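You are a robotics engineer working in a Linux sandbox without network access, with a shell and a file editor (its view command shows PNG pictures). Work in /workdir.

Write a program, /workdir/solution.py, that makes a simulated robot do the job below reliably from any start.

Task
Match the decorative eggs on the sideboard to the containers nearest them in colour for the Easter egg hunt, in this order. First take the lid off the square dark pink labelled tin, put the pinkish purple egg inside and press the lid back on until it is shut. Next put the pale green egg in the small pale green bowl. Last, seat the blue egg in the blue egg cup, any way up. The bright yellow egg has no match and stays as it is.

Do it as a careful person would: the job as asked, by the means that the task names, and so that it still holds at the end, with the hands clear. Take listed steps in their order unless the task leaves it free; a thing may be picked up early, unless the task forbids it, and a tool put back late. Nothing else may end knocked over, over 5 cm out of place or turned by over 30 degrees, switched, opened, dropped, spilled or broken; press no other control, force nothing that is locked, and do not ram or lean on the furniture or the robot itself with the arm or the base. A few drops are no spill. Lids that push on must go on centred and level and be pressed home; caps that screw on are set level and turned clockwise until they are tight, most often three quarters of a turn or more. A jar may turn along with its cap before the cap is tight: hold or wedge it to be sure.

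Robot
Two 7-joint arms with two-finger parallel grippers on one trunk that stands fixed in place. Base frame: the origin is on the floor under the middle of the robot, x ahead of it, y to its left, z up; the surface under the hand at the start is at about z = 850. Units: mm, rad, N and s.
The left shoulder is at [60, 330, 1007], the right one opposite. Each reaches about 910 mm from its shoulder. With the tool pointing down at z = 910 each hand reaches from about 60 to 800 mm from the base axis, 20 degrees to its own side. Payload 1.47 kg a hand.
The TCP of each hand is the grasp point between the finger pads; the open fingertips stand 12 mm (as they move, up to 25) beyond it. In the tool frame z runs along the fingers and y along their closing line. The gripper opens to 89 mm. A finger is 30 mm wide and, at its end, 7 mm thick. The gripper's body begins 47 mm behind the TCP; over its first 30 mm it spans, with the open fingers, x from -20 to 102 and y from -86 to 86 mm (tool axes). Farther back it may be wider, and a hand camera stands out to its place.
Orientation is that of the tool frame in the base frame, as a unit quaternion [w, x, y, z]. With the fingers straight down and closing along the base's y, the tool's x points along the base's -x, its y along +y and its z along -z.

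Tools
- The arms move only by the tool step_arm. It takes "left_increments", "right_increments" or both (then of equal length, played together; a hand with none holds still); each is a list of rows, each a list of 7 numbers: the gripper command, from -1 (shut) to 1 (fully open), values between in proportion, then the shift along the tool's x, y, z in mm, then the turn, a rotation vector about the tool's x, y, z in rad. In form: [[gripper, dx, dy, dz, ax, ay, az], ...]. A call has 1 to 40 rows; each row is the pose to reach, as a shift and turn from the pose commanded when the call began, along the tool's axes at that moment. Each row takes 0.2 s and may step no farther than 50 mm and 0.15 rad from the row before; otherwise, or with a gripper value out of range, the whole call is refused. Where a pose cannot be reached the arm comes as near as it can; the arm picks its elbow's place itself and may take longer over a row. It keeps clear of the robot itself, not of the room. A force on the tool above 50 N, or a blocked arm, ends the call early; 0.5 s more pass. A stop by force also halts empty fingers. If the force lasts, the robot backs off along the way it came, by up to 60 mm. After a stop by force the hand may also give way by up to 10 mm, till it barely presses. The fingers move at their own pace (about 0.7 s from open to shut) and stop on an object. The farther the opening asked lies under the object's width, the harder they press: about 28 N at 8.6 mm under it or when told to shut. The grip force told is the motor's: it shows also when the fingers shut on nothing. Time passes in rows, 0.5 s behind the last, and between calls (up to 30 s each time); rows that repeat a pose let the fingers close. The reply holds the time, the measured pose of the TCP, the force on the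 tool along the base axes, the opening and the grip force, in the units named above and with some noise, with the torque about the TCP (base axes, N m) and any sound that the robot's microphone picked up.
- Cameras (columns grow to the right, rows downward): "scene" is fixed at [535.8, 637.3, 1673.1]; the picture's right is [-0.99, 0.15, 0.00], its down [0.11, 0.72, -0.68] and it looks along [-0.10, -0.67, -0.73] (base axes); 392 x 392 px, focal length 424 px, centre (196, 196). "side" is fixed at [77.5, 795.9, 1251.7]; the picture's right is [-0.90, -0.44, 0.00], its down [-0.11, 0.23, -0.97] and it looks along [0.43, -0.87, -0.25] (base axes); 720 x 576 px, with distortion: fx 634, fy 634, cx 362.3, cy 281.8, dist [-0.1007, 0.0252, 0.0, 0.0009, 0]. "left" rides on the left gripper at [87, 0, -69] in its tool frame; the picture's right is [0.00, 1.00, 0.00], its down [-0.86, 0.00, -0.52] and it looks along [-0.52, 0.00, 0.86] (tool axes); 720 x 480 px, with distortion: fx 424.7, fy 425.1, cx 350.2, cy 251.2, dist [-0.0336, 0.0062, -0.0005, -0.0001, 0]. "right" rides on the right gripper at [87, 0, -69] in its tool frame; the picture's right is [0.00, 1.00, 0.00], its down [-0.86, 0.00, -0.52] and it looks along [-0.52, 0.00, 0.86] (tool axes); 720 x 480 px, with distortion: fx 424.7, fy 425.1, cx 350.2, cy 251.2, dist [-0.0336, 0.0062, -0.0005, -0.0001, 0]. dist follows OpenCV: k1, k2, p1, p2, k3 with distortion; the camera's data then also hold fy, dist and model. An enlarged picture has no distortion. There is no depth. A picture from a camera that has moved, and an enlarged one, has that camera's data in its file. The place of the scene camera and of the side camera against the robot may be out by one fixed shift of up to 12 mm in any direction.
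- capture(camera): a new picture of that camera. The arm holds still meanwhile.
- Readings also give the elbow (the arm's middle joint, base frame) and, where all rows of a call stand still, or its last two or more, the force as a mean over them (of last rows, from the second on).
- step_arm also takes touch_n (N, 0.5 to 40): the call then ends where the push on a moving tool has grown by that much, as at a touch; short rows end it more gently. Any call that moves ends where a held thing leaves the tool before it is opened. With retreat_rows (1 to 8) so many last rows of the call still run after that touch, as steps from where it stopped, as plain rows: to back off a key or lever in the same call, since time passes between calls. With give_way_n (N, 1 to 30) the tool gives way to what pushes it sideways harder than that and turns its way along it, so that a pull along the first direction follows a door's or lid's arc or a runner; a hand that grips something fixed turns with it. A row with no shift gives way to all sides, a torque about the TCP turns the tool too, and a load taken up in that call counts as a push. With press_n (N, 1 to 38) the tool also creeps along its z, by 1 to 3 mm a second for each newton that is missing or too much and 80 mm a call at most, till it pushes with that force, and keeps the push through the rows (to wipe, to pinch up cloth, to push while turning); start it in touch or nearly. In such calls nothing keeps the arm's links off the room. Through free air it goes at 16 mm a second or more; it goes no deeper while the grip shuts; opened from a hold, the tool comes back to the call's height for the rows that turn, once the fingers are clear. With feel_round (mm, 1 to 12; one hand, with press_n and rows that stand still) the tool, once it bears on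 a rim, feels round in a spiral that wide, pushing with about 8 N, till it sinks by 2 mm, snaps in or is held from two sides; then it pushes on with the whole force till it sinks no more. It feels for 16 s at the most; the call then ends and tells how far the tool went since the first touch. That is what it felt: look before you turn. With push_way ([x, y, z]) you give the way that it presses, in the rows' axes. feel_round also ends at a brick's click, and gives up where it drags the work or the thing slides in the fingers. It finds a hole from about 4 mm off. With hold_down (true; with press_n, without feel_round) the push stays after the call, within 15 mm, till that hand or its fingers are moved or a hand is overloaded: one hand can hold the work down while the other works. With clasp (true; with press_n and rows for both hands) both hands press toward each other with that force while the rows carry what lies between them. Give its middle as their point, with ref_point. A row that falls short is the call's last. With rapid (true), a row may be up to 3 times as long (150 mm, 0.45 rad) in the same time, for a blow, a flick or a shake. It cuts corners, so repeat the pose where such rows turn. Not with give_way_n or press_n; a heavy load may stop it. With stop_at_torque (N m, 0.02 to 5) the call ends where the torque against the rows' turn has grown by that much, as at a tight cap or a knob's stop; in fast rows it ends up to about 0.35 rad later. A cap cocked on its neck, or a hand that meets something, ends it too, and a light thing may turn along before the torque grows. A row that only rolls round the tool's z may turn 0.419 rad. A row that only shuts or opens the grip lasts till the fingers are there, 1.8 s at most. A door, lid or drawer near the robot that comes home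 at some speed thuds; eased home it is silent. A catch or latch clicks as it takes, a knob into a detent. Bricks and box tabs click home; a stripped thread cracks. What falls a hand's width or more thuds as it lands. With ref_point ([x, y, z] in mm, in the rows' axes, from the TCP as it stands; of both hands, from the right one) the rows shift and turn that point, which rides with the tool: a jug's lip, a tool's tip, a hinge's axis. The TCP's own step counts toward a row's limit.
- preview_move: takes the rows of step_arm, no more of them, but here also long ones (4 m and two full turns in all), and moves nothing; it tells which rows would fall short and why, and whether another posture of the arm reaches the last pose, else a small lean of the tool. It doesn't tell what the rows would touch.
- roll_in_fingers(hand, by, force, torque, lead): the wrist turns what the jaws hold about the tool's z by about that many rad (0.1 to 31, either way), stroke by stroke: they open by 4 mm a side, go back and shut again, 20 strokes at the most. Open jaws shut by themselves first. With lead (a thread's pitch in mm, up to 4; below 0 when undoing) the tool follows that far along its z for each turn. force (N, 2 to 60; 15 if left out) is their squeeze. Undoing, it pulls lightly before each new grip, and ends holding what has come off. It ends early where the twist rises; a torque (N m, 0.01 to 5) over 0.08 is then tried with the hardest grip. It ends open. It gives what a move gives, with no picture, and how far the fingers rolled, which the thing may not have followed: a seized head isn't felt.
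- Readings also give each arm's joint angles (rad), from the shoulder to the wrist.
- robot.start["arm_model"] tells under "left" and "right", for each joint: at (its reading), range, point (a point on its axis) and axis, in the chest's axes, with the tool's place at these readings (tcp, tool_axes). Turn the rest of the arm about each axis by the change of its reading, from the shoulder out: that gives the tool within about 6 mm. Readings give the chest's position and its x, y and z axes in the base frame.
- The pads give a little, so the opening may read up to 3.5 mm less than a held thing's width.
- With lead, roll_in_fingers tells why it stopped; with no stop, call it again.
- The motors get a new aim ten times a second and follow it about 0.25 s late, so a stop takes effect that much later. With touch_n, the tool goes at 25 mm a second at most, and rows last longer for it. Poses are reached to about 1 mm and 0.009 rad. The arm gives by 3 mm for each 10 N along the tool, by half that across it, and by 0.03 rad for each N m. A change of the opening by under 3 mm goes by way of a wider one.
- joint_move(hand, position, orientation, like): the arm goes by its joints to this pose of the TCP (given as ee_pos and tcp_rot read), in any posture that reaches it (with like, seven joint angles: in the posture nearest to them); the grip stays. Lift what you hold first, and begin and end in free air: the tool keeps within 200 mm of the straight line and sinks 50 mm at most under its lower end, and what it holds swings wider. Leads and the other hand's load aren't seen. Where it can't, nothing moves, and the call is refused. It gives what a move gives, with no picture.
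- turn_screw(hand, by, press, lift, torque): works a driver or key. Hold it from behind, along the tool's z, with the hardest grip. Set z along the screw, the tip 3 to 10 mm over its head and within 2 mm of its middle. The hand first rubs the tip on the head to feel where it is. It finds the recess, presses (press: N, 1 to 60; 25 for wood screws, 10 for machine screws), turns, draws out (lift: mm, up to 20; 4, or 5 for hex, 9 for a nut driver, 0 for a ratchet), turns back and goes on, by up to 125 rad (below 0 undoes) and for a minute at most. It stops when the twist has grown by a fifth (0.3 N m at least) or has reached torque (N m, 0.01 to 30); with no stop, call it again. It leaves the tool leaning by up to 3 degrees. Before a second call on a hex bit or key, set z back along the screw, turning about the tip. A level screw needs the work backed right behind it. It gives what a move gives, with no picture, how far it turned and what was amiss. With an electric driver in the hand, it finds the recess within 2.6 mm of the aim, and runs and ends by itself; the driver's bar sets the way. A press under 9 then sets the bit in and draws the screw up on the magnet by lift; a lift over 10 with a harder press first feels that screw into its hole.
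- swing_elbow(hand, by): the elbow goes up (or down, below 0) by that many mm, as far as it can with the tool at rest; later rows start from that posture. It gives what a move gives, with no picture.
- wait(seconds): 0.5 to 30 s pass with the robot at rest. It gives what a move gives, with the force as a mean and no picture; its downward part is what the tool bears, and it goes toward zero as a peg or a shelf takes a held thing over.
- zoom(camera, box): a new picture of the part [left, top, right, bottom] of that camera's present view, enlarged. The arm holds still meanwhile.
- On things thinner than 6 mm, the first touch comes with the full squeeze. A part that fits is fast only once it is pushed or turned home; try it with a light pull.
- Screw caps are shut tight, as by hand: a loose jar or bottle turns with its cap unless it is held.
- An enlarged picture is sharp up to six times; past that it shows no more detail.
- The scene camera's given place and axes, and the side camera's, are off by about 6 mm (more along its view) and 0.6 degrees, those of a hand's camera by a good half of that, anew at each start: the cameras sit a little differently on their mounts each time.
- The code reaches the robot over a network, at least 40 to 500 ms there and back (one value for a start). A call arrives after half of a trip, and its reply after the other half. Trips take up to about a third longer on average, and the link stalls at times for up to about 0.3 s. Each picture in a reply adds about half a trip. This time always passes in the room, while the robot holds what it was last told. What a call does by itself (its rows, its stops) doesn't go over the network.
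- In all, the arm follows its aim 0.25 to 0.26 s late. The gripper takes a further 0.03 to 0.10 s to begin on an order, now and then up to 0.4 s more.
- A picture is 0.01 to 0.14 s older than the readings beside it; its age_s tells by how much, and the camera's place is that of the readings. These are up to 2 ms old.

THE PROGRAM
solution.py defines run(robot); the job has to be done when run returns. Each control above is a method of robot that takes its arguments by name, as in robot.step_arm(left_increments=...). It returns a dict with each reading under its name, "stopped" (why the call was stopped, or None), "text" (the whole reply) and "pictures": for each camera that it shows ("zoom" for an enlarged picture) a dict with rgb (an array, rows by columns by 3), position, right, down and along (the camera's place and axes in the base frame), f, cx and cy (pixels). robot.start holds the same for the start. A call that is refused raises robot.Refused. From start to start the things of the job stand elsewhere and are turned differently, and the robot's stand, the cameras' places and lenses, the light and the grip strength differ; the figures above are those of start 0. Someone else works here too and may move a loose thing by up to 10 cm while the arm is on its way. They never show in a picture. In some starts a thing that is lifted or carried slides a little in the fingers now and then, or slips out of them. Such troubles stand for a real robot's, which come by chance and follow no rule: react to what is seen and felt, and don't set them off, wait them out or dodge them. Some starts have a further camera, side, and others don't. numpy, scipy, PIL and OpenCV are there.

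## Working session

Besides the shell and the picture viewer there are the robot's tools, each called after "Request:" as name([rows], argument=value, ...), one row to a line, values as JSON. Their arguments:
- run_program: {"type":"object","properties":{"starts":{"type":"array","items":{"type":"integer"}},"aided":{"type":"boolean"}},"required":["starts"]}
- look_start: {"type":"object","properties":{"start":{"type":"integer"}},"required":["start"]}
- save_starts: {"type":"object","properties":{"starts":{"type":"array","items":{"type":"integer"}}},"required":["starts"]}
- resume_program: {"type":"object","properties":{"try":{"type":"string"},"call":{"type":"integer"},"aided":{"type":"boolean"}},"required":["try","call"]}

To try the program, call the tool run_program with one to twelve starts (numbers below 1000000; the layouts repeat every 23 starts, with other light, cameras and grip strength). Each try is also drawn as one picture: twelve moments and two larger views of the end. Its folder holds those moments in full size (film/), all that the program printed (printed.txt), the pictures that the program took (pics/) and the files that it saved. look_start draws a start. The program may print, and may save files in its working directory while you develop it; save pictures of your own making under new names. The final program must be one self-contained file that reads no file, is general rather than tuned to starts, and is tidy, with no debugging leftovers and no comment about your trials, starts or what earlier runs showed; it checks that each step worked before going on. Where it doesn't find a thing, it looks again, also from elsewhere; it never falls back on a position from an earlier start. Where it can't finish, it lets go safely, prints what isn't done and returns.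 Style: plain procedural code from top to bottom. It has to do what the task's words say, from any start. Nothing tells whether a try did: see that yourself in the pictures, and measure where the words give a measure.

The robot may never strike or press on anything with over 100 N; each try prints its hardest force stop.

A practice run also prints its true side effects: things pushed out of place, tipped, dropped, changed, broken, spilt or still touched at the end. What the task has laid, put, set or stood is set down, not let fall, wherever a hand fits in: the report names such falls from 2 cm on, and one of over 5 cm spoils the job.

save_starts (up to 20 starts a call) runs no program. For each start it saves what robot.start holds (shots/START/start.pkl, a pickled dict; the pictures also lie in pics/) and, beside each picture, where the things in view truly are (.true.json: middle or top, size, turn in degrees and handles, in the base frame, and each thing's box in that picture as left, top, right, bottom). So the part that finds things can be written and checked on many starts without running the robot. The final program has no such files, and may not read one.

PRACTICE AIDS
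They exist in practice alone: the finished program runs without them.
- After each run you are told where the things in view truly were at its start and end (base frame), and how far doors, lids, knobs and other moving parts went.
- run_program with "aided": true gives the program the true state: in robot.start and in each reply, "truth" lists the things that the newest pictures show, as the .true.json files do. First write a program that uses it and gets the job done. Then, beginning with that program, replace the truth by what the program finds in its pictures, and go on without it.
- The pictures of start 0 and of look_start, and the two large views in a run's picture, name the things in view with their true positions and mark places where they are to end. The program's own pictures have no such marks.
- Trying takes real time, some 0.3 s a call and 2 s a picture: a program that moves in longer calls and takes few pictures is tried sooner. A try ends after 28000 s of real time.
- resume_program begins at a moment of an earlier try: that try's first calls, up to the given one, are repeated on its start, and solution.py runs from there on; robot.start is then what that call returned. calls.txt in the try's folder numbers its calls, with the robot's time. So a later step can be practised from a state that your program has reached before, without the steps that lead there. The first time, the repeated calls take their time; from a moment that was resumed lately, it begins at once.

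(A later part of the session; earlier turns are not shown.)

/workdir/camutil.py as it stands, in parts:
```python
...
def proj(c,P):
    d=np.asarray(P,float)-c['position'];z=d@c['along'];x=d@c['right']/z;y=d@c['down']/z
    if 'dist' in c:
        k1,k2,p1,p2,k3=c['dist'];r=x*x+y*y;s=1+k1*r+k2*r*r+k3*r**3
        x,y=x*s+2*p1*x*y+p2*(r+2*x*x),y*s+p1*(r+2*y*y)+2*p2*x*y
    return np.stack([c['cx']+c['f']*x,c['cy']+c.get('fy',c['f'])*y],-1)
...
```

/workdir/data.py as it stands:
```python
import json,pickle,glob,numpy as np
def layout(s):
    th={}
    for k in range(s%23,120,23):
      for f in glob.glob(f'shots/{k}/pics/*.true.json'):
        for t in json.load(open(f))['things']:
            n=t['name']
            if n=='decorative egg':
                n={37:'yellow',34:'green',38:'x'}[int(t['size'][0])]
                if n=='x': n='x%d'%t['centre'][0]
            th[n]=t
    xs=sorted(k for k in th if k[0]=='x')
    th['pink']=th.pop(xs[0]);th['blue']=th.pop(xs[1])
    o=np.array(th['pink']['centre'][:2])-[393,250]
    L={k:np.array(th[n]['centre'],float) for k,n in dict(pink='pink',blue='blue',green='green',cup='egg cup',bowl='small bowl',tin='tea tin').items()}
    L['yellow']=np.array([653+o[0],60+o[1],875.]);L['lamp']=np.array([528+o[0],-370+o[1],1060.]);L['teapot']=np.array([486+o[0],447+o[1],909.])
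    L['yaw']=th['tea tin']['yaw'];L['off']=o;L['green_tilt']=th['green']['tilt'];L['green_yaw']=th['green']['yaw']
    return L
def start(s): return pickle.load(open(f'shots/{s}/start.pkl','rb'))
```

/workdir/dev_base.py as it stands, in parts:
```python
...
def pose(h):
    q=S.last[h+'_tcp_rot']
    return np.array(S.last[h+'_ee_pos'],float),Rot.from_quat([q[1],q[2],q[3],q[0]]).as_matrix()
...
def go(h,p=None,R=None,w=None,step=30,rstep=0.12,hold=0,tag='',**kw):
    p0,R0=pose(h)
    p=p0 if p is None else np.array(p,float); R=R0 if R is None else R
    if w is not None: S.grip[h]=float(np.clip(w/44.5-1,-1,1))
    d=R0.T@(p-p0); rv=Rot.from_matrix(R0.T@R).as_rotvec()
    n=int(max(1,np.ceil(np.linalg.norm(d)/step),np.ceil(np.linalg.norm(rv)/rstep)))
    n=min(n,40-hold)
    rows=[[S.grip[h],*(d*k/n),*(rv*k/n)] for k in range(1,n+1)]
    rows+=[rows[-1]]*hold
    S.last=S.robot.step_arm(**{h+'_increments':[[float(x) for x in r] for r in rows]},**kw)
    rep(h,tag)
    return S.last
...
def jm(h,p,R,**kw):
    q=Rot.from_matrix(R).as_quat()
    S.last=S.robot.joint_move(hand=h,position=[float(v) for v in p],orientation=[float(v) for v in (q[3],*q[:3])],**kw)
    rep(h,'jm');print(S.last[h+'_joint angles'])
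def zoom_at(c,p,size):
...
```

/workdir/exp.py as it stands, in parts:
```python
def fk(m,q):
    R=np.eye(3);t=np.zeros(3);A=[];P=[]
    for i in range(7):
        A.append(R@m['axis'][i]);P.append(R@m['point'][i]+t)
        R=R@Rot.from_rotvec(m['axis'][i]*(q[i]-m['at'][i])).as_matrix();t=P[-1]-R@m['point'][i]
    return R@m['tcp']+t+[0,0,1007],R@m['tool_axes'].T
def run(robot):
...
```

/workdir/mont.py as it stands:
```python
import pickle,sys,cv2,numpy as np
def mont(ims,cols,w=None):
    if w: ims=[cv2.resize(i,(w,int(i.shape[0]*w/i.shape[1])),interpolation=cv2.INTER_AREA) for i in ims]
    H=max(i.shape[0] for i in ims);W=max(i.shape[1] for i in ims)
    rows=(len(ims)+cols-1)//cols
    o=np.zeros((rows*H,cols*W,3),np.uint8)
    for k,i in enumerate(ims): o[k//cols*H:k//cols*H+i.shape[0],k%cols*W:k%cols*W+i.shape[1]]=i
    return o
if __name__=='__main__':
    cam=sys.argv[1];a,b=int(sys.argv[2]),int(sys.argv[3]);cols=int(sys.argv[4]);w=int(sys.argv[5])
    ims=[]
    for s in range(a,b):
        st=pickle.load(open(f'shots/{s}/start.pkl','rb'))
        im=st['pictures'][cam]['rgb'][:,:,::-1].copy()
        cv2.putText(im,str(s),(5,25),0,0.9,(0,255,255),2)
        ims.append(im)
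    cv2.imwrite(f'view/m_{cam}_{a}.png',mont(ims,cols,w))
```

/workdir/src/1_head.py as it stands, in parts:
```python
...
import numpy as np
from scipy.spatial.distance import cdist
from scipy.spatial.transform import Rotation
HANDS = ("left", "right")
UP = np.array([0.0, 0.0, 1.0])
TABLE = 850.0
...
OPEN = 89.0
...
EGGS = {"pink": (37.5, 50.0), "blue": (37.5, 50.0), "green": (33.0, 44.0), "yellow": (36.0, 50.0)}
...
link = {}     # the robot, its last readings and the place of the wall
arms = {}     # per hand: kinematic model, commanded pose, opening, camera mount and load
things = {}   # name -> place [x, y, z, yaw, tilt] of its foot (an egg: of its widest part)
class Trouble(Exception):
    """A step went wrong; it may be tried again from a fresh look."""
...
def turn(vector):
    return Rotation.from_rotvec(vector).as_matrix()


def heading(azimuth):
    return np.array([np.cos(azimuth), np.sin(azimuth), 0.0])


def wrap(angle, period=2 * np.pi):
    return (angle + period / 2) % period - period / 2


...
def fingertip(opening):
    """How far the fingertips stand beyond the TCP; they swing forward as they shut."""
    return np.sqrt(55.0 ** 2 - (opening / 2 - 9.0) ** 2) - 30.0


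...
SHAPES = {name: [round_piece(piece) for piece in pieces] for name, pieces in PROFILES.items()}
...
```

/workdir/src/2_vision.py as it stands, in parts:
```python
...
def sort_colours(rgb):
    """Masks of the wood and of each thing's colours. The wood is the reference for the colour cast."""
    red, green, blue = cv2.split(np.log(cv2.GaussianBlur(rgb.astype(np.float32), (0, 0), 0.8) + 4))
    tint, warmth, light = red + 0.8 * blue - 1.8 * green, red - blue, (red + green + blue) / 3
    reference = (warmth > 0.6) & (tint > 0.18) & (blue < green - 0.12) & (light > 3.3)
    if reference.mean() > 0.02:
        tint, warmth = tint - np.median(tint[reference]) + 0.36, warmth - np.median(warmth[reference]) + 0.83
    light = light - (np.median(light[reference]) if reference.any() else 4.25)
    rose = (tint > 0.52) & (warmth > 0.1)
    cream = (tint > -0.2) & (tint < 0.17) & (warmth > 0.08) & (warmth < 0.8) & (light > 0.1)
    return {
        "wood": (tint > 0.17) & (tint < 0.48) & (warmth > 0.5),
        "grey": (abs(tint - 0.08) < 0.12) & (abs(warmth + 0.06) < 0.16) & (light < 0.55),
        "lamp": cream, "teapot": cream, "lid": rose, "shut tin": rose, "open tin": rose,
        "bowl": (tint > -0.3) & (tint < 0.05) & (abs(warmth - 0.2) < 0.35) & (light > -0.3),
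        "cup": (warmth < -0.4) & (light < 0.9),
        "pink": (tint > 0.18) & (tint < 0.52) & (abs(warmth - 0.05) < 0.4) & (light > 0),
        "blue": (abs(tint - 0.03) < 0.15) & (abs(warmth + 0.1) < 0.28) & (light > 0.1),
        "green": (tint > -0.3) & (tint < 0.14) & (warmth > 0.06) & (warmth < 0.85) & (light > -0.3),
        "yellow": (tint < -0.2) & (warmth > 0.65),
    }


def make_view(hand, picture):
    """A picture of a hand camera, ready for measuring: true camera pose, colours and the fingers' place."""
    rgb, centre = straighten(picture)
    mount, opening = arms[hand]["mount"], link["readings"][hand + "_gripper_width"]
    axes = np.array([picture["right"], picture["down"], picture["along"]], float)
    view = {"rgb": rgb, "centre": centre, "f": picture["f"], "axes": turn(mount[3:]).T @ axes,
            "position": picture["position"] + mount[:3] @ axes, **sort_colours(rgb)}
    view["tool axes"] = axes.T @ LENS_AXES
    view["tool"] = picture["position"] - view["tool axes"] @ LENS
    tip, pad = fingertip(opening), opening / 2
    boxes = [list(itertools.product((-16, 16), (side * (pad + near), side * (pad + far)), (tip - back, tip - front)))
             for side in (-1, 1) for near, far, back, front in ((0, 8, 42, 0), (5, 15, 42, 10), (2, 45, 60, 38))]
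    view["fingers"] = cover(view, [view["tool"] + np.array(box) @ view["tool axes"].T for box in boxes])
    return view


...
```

Request:
run_program(starts=[0], aided=true)

```text
start 0: the program ran to its end; ended at 33 s after 10 calls; force stops 1, the hardest at 50 N; side effects: lamp tipped; lamp was pushed out of place; teapot is still touched; picture: runs/012_start0/film.png
truly, at the start (base frame, mm): tea tin middle [396.0, -119.0, 906.0], turned 10.0 degrees; decorative egg middle [393.0, 250.0, 868.0], turned 180.0 degrees; decorative egg middle [633.0, -181.0, 872.0], turned 47.0 degrees; small bowl middle [625.0, 211.0, 873.0], turned -97.0 degrees; decorative egg middle [463.0, 150.0, 868.0], turned 180.0 degrees; egg cup middle [622.0, -32.0, 881.0], turned -142.0 degrees; lid middle [396.0, -119.0, 957.0], turned 10.0 degrees; table lamp switch middle [444.0, -370.0, 942.0], slid to -0.0 (shut 0.0, open 2.0); table lamp middle [528.0, -370.0, 1060.0], turned -90.0 degrees; teapot lid middle [486.0, 447.0, 979.0], turned -120.0 degrees
truly, at the end (base frame, mm): tea tin middle [396.0, -119.0, 906.0], turned 10.0 degrees; decorative egg middle [393.0, 250.0, 868.0], turned 180.0 degrees; decorative egg middle [633.0, -181.0, 872.0], turned 47.0 degrees; small bowl middle [625.0, 211.0, 873.0], turned -97.0 degrees; decorative egg middle [463.0, 150.0, 868.0], turned 180.0 degrees; egg cup middle [622.0, -32.0, 881.0], turned -142.0 degrees; teapot lid middle [485.0, 445.0, 979.0], turned -120.0 degrees; teapot middle [487.0, 448.0, 909.0], turned -120.0 degrees; table lamp middle [490.0, -625.0, 952.0], turned -139.0 degrees; table lamp switch middle [422.0, -498.0, 942.0], slid to -0.0 (shut 0.0, open 2.0); table lamp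 plug middle [738.0, -540.0, 990.0], turned -90.0 degrees; top left sideboard drawer middle [455.0, 460.0, 669.0], slid to 0.0 (shut 0.0, open 338.0); table lamp cord middle [679.0, -499.0, 877.0]; lid middle [396.0, -119.0, 957.0], turned 10.0 degrees; decorative egg middle [653.0, 60.0, 875.0], turned 180.0 degrees
truly, parts that move: table lamp switch slides from 0 (shut) to 2 (open) mm: -0 at the start, -0 to -0 on the way, -0 at the end; top right sideboard drawer slides from 0 (shut) to 338 (open) mm: 0 at the start, 0 to 0 on the way, 0 at the end; top left sideboard drawer slides from 0 (shut) to 338 (open) mm: 0 at the start, 0 to 0 on the way, 0 at the end
want [0.574, -0.279, -0.072, 1.801, -0.019, 1.62, -1.059] [ 399.83  150.91 1150.04]
jm left t 2.5 p [399.8, 150.9, 1150.4] F [-0.8, -1.0, -0.6] T [0.02, -0.04, 0.0] w 88.8 gf 0.1 stop None []
[0.581, -0.276, -0.077, 1.796, -0.021, 1.625, -1.056]
clock: 2.5
want [1.1, -0.279, -0.6, 1.801, -0.019, 1.62, -1.059] [ 411.01  157.68 1130.06]
jm left t 4.1 p [410.4, 157.4, 1130.4] F [-0.8, 0.5, 0.7] T [0.01, 0.03, 0.02] w 88.8 gf 0.0 stop None []
[1.063, -0.274, -0.569, 1.803, -0.009, 1.618, -1.068]
clock: 4.1
want [0.574, -0.279, -0.072, 1.801, -0.019, 1.62, 2.8] [ 399.9   150.82 1150.04]
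jm left t 9.3 p [400.0, 150.9, 1150.4] F [0.5, 0.0, 0.2] T [-0.01, 0.02, -0.01] w 88.8 gf 0.0 stop None []
[0.511, -0.278, -0.024, 1.799, -0.002, 1.62, 2.78]
clock: 9.3
want [1.388, -0.766, -0.312, 2.686, -1.578, 1.152, 1.834] [ 399.7    99.94 1100.27]
jm left t 12.1 p [399.6, 100.1, 1100.4] F [0.1, -1.2, -0.9] T [-0.02, 0.04, -0.03] w 88.8 gf 0.0 stop None []
[1.403, -0.771, -0.323, 2.686, -1.583, 1.161, 1.834]
clock: 12.1
want [0.574, -0.279, -0.072, 1.801, -0.019, 1.62, -1.059] [ 399.83  150.91 1150.04]
jm left t 16.2 p [400.1, 150.5, 1150.0] F [0.5, 0.4, -0.4] T [0.02, -0.02, 0.0] w 88.8 gf 0.0 stop None []
[0.578, -0.279, -0.075, 1.801, -0.017, 1.62, -1.063]
clock: 16.2
jm right t 17.9 p [520.2, -100.1, 1099.6] F [0.4, 0.7, 1.0] T [-0.01, -0.04, 0.02] w 88.3 gf 0.1 stop None []
[0.803, 0.145, -0.377, 1.496, 0.049, 1.51, -2.716]
clock: 17.9
jm right t 24.5 p [520.1, -640.1, 1100.3] F [-0.4, -0.1, 0.0] T [0.02, 0.0, 0.02] w 88.3 gf 0.0 stop None []
[0.065, 0.422, -0.918, 1.265, 0.333, 1.611, 2.347]
clock: 24.5
jm right t 26.7 p [527.9, -369.4, 1150.5] F [0.1, 0.3, -0.3] T [-0.04, 0.02, -0.01] w 88.3 gf 0.0 stop None []
[1.129, 0.702, -1.881, 1.447, 0.695, 1.862, 2.543]
clock: 26.7
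jm left t 31.1 p [485.9, 446.9, 1099.8] F [0.7, -0.4, -0.1] T [0.01, -0.02, -0.02] w 88.8 gf 0.0 stop None []
[-2.258, -1.147, 0.979, 1.689, 1.016, 2.046, 2.068]
clock: 31.1
jm left t 32.6 p [497.2, 446.2, 975.6] F [-1.5, -1.5, 0.9] T [-0.06, 0.02, 0.03] w 88.8 gf 0.5 stop stopped (left hand): the force on the tool passed its limit at 50 N (the readings are from after the stop); the commanded pose is now the measured one ['stops so far: 1, the hardest at 50 N', 'stopped (left hand): the force on the tool passed its limit at 50 N (the readings are from after the stop); the commanded pose is now the measured one']
[-2.128, -1.225, 1.19, 1.976, 1.107, 1.778, 2.051]
clock: 32.6
```

```bash
cd /workdir; rm -rf runs/003* runs/004* runs/005* runs/006* runs/007* runs/012*
cat > src/3_motion.py <<'E'

# ---------------------------------------------------------------- planning

# Room that each thing takes up, as upright prisms: half width, corner radius, bottom, top.
BULK = {"lamp": [(90, 90, 0, 220), (135, 135, 215, 320), (122, 122, 320, 425)],
        "teapot": [(75, 75, 0, 150), (130, 130, 0, 120)], "bowl": [(70, 70, 0, 46)], "cup": [(26, 26, 0, 62)],
        "shut tin": [(41, 15, 0, 116)], "open tin": [(37, 12, 0, 113)], "lid": [(41, 15, 0, 18)],
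        **{name: [(26, 26, -20, 26)] for name in EGGS}}
# Balls that fill the hand (x, y, z in the tool frame, radius) and a finger (y beyond the pad, z from the tip).
HAND_BALLS = [(0, -30, -71, 26), (0, 0, -71, 26), (0, 30, -71, 26), (0, -20, -105, 37), (0, 20, -105, 37),
              (0, -18, -138, 40), (0, 18, -138, 40), (-42, -12, -104, 22), (-42, 12, -104, 22),
              (91, 0, -82, 23), (66, 0, -101, 12), (0, 0, -175, 44)]
FINGER_BALLS = [(-11, 3.5, -4, 5), (11, 3.5, -4, 5), (-11, 3.5, -20, 5), (11, 3.5, -20, 5), (0, 6, -18, 8),
                (0, 6, -34, 10), (0, 11, -48, 9), (0, 24, -59, 10), (0, 36, -73, 11)]
# Balls that fill the arm: joint, way along its axis, joint and way along that axis too, radius.
ARM_BALLS = [(6, -60, 6, 0, 45), (6, -115, 6, 0, 45), (5, 0, 5, -35, 50), (5, 0, 5, 35, 50),
             (4, -70, 5, -30, 50), (4, -70, 5, 30, 50), (4, -140, 5, 0, 58), (4, -205, 5, 0, 52), (4, -270, 5, 0, 55),
             (3, 0, 3, -40, 65), (3, 0, 3, 40, 65), (2, -60, 2, 0, 65), (2, -140, 2, 0, 65)]
FINGER_MARGIN, HAND_MARGIN, ARM_MARGIN = 4.0, 7.0, 15.0


def frame(azimuth, pitch):
    """Tool axes with the fingers towards the azimuth and pitched down (degrees); level, the camera is on top."""
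    ahead, pitch = heading(azimuth), np.radians(pitch)
    x, z = ahead * np.sin(pitch) + UP * np.cos(pitch), ahead * np.cos(pitch) - UP * np.sin(pitch)
    return np.column_stack([x, np.cross(z, x), z])


def other_hand(hand):
    return HANDS[1 - HANDS.index(hand)]


def posture(hand):
    return np.array(link["readings"][hand + "_joint angles"], float)


def tool_pose(hand):
    w, x, y, z = link["readings"][hand + "_tcp_rot"]
    return np.array(link["readings"][hand + "_ee_pos"], float), Rotation.from_quat([x, y, z, w]).as_matrix()


def kinematics(hand, postures):
    """For rows of joint angles: the tool's positions and axes, and each joint's point and axis."""
    model = arms[hand]["model"]
    rotation, shift = np.tile(np.eye(3), (len(postures), 1, 1)), model["chest"]
    points, axes = [], []
    for point, axis, angles in zip(model["point"], model["axis"], (postures - model["at"]).T):
        points.append(rotation @ point + shift)
        axes.append(rotation @ axis)
        rotation = rotation @ turn(angles[:, None] * axis)
        shift = points[-1] - rotation @ point
    return rotation @ model["tcp"] + shift, rotation @ model["tool_axes"].T, np.stack(points, 1), np.stack(axes, 1)


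def solve(hand, postures, positions, rotations, rounds):
    """Follow tool poses with the least joint motion. Gives the postures and their ease (1 is just enough)."""
    for _ in range(rounds):
        position, rotation, points, axes = kinematics(hand, postures)
        error = np.hstack([(positions - position) / 300,
                           Rotation.from_matrix(rotations @ rotation.transpose(0, 2, 1)).as_rotvec()])
        jacobian = np.concatenate([np.cross(axes, position[:, None] - points) / 300, axes], axis=2)
        square = jacobian.transpose(0, 2, 1) @ jacobian
        step = (jacobian @ np.linalg.solve(square + 1e-3 * np.eye(6), error[..., None]))[..., 0]
        postures = postures + step / np.maximum(1, 2 * abs(step).max(1, keepdims=True))
    low, high = arms[hand]["model"]["range"].T
    ease = np.minimum(np.minimum(postures - low, high - postures).min(1) / 0.12,
                      np.sqrt(abs(np.linalg.eigvalsh(square)[:, 0])) / 0.08)
    return postures, np.where(np.linalg.norm(error, axis=1) < 0.005, ease, -1.0)


def balls(hand, postures, opening):
    """The arm as balls: centres for each posture, radii and margins. The fingers and the load come last."""
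    position, rotation, points, axes = kinematics(hand, postures)
    sense = arms[hand]["model"]["sense"]
    centres = [points[:, a] + way * sense[a] * axes[:, a] + aside * axes[:, b] for a, way, b, aside, _ in ARM_BALLS]
    finger = np.array(FINGER_BALLS) + [0, opening / 2, fingertip(opening), 0]
    local = np.vstack([HAND_BALLS, finger, finger * [1, -1, 1, 1]])
    if arms[hand]["load"]:
        corners = SHAPES[arms[hand]["load"]][0][::5] @ arms[hand]["hold"][1].T + arms[hand]["hold"][0]
        local = np.vstack([local, np.column_stack([corners, np.full(len(corners), 4.0)])])
    centres = np.hstack([np.stack(centres, 1), position[:, None] + local[:, :3] @ rotation.transpose(0, 2, 1)])
    margins = np.full(centres.shape[1], FINGER_MARGIN)
    margins[:len(ARM_BALLS) + len(HAND_BALLS)] = [ARM_MARGIN] * len(ARM_BALLS) + [HAND_MARGIN] * len(HAND_BALLS)
    return centres, np.concatenate([np.array(ARM_BALLS)[:, 4], local[:, 3]]), margins


def distance_to(name, place, points):
    """How far points are from the room that a thing takes up."""
    local = (points - place[:3]) @ turn(place[3] * UP)
    gaps = []
    for half, corner, bottom, top in BULK[name]:
        aside = np.linalg.norm(np.maximum(abs(local[..., :2]) - (half - corner), 0), axis=-1) - corner
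        above = np.maximum(bottom - local[..., 2], local[..., 2] - top)
        gaps.append(np.hypot(np.maximum(aside, 0), np.maximum(above, 0)) + np.minimum(np.maximum(aside, above), 0))
    return np.min(gaps, axis=0)


def clearance(hand, postures, opening, touching=(), partner=None):
    """Room round the arm in each posture, in margins (1 is just enough). The fingers may be at what they touch."""
    centres, radii, margins = balls(hand, postures, opening)
    gaps = link["wall"] - centres[..., 0]
    around = {"table": centres[..., 2] - TABLE}
    around.update({name: distance_to(name, place, centres) for name, place in things.items()})
    for name, gap in around.items():
        gaps = np.minimum(gaps, gap + 1000 * (name in touching) * (margins == FINGER_MARGIN))
    for each in HANDS:
        shoulder = arms[each]["model"]["point"][0] + arms[each]["model"]["chest"]
        column = np.linalg.norm(np.minimum(shoulder - centres, [np.inf, np.inf, 0]), axis=-1) - 75
        gaps = np.minimum(gaps, column + 1000 * (np.arange(len(radii)) >= len(ARM_BALLS) - 4) * (margins == ARM_MARGIN))
    other = other_hand(hand)
    theirs, sizes, _ = balls(other, (posture(other) if partner is None else partner)[None], arms[other]["opening"])
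    between = (cdist(centres.reshape(-1, 3), theirs[0]) - sizes).min(1).reshape(gaps.shape)
    return ((np.minimum(gaps, between) - radii) / margins).min(1)


def follow(hand, postures, start, end, opening, touching, partner=None):
    """Simulate straight moves between poses. Gives the last postures and the least ease or clearance."""
    (positions, rotations), least = start, np.inf
    turns = Rotation.from_matrix(rotations.transpose(0, 2, 1) @ end[1]).as_rotvec()
    count = 2 + int(max(np.linalg.norm(end[0] - positions, axis=1).max() / 30, abs(turns).max() / 0.15))
    for share in np.linspace(0, 1, count):
        postures, ease = solve(hand, postures, positions + share * (end[0] - positions),
                               rotations @ turn(share * turns), 4)
        least = np.minimum(least, np.minimum(ease, clearance(hand, postures, opening, touching, partner)))
    return postures, least


def rank(hand, options, opening, touching=(), partner=None):
    """Rank options (hover pose, end pose, cost), best first: worth, index, hover posture and end posture."""
    seeds = np.random.default_rng(0).uniform(-1, 1, (12, 7)) * [0.8, 0.6, 1.2, 0.5, 2.5, 1.2, 3]
    seeds = np.vstack([posture(hand), seeds + [0.7, 0, 0, 1.6, 0, 0.9, 0]])
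    index = np.repeat(np.arange(len(options)), len(seeds))
    hovers, ends = ([np.array([option[k][part] for option in options])[index] for part in (0, 1)] for k in (0, 1))
    postures = solve(hand, np.tile(seeds, (len(options), 1)), *ends, 22)[0]
    postures, ease = solve(hand, wrap(postures), *ends, 1)
    keep = np.flatnonzero((ease >= 1) & (abs(postures[:, 2]) < 2.2))
    if len(keep):
        keep = keep[clearance(hand, postures[keep], opening, touching, partner) >= 1]
    if not len(keep):
        return []
    firsts, least = follow(hand, postures[keep], [part[keep] for part in ends], [part[keep] for part in hovers],
                           opening, touching, partner)
    worth = (np.minimum(least, 3) - np.array([option[2] for option in options])[index[keep]]
             - 0.1 * np.linalg.norm(firsts - posture(hand), axis=1))
    return [(worth[k], index[keep[k]], firsts[k], postures[keep[k]]) for k in np.argsort(-worth) if least[k] >= 1]


def route(hand, goal):
    """Postures that lead to the goal with room to spare, or None. A load is kept low."""
    here, opening = posture(hand), arms[hand]["opening"]
    shifts = np.array([[0, 0, 40], [0, 0, 100], [-40, 0, 180], [-120, 0, 280], [-120, 0, 100]])
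    bases = np.repeat(np.linspace(here, goal, 5), len(shifts), axis=0)
    positions, rotations = kinematics(hand, bases)[:2]
    ends = kinematics(hand, np.array([here, goal]))[0]
    positions = np.repeat(np.linspace(*ends, 5), len(shifts), axis=0) + np.tile(shifts, (5, 1))
    nodes = solve(hand, bases, positions, rotations, 10)[0]
    low, high = arms[hand]["model"]["range"].T
    nodes = np.clip(np.vstack([nodes, arms[hand]["model"]["at"]]), low + 0.1, high - 0.1)
    nodes = np.vstack([here, goal, nodes[clearance(hand, nodes, opening) >= 1.5]])
    heights = kinematics(hand, nodes)[0][:, 2] - TABLE
    costs = cdist(nodes, nodes, "chebyshev") + 0.5 + (heights + heights[:, None]) / (200 if arms[hand]["load"] else 1e4)
    checked = set()
    while True:
        distances, before = shortest_path(costs, indices=0, return_predecessors=True)
        if distances[1] > 1000:
            return None
        chain = [1]
        while chain[0]:
            chain.insert(0, before[chain[0]])
        fresh = [leg for leg in zip(chain, chain[1:]) if leg not in checked]
        if not fresh:
            return nodes[chain]
        for a, b in fresh:
            checked.update([(a, b), (b, a)])
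            room = clearance(hand, np.linspace(nodes[a], nodes[b], 4 + int(abs(nodes[a] - nodes[b]).max() / 0.03)), opening)
            wanted = min(4.0, room[0], room[-1])
            costs[a, b] = costs[b, a] = costs[a, b] + (1000 if room.min() < min(2.0, 0.8 * wanted, wanted - 0.1)
                                                       else max(0, wanted - room.min()))


# ---------------------------------------------------------------- moving

def note(reply, hand):
    """Keep a move's readings, and notice a load that has left the fingers."""
    link["readings"] = reply
    for each in HANDS:
        load = arms[each]["load"]
        if load and reply[each + "_gripper_width"] < arms[each]["opening"] - 6:
            arms[each]["load"] = None
            raise Trouble(f"the {title(load)} has slipped out of the fingers")
    return reply["stopped"]


def step(hand, rows, **options):
    rows = [[arms[hand]["command"], *map(float, row)] for row in rows]
    return note(link["robot"].step_arm(**{hand + "_increments": rows}, **options), hand)


def set_fingers(hand, opening):
    """Ask for an opening; gives the opening that the fingers reach."""
    arms[hand]["load"], arms[hand]["command"] = None, float(np.clip(2 * opening / OPEN - 1, -1, 1))
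    step(hand, np.zeros((3, 6)))
    arms[hand]["opening"] = link["readings"][hand + "_gripper_width"]
    return arms[hand]["opening"]


def glide(hand, position, rotation, pace=25.0, touch=None):
    """Move straight to a pose, easing in and out. Gives True where a touch ended the move early."""
    here, axes = tool_pose(hand)
    move = np.concatenate([axes.T @ (position - here), Rotation.from_matrix(axes.T @ rotation).as_rotvec()])
    count = int(np.clip(1.6 * max(np.linalg.norm(move[:3]) / pace, np.linalg.norm(move[3:]) / 0.12) + 1, 2, 38))
    shares = 0.5 - 0.5 * np.cos(np.pi * np.minimum(np.arange(1, count + 2) / count, 1))
    if step(hand, shares[:, None] * move, **({"touch_n": touch} if touch else {})):
        if touch:
            return True
        raise Trouble(f"the {hand} hand was stopped on its way")
    if np.linalg.norm(tool_pose(hand)[0] - position) > 5:
        raise Trouble(f"the {hand} hand fell short of its aim")
    return False


def shift(hand, offset, **options):
    position, rotation = tool_pose(hand)
    return glide(hand, position + offset, rotation, **options)


def travel(hand, ranked):
    """Go by the joints to the hover posture of the best ranked option that has a route; gives its index."""
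    for _, index, goal, _ in ranked[:8]:
        chain = route(hand, goal)
        if chain is None:
            continue
        for start, end in zip(chain, chain[1:]):
            hops = np.linspace(start, end, 2 + int(abs(end - start)[:6].max() / 0.7))[1:]
            for hop, position, rotation in zip(hops, *kinematics(hand, hops)[:2]):
                x, y, z, w = Rotation.from_matrix(rotation).as_quat().tolist()
                reply = link["robot"].joint_move(hand=hand, position=position.tolist(), orientation=[w, x, y, z],
                                                 like=hop.tolist())
                if note(reply, hand) or abs(posture(hand) - hop).max() > 0.3:
                    raise Trouble(f"the {hand} arm did not follow its route")
        return index
    raise Trouble(f"the {hand} arm has no free way")
E
python3 - <<'E'
s=open('/workdir/src/1_head.py').read()
s=s.replace("from scipy.spatial.distance","from scipy.sparse.csgraph import shortest_path\nfrom scipy.spatial.distance")
open('/workdir/src/1_head.py','w').write(s)
E
cat > t_balls.py <<'E'
exec(''.join(open('src/'+f).read() for f in('1_head.py','2_vision.py','3_motion.py')))
from data import *
from camutil import proj
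from mont import mont
def setup(st):
    link['readings']=st
    for h in HANDS:
        m={k:np.array(v,float) for k,v in st['arm_model'][h].items()};m['chest']=np.array(st['chest position'])
        m['sense']=np.sign(((np.roll(m['point'],-1,0)-np.roll(m['point'],1,0))*m['axis']).sum(1))
        m['sense'][6]=np.sign(m['axis'][6]@m['tool_axes'][2])
        arms[h]=dict(model=m,load=None,opening=88.8)
if __name__=='__main__':
  ims=[]
  for s in range(100):
    st=start(s)
    for c in('side','scene'):
        if c not in st['pictures']: continue
        setup(st);k=st['pictures'][c];sc=800/k['rgb'].shape[1]
        im=cv2.resize(k['rgb'][:,:,::-1],None,fx=sc,fy=sc);n=0
        for h in HANDS:
            C,r,m=balls(h,posture(h)[None],88.8)
            for p,rr,mm in zip(C[0],r,m):
                z=(p-k['position'])@k['along']
                if z>100:
                    u=proj(k,p)*sc
                    if abs(u).max()<1500: cv2.circle(im,tuple(u.astype(int).tolist()),int(rr*k['f']/z*sc),(0,255,0) if h=='left' else (0,255,255),1)
                    n+=(mm==15)*(0<u[0]<800)*(0<u[1]<im.shape[0])
        ims.append((n,s,im))
  ims.sort(key=lambda a:-a[0]);print([a[:2] for a in ims[:10]],arms['left']['model']['sense'],arms['right']['model']['sense'])
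  cv2.imwrite('view/a.jpg',mont([a[2] for a in ims[:4]],2))
E
python3 t_balls.py
```

```text
[(np.int64(26), 3), (np.int64(26), 6), (np.int64(26), 11), (np.int64(26), 16), (np.int64(26), 17), (np.int64(26), 18), (np.int64(26), 22), (np.int64(26), 23), (np.int64(26), 25), (np.int64(26), 35)] [ 1. -1. -1.  1. -1. -1. -1.] [-1. -1.  1.  1.  1. -1.  1.]
```

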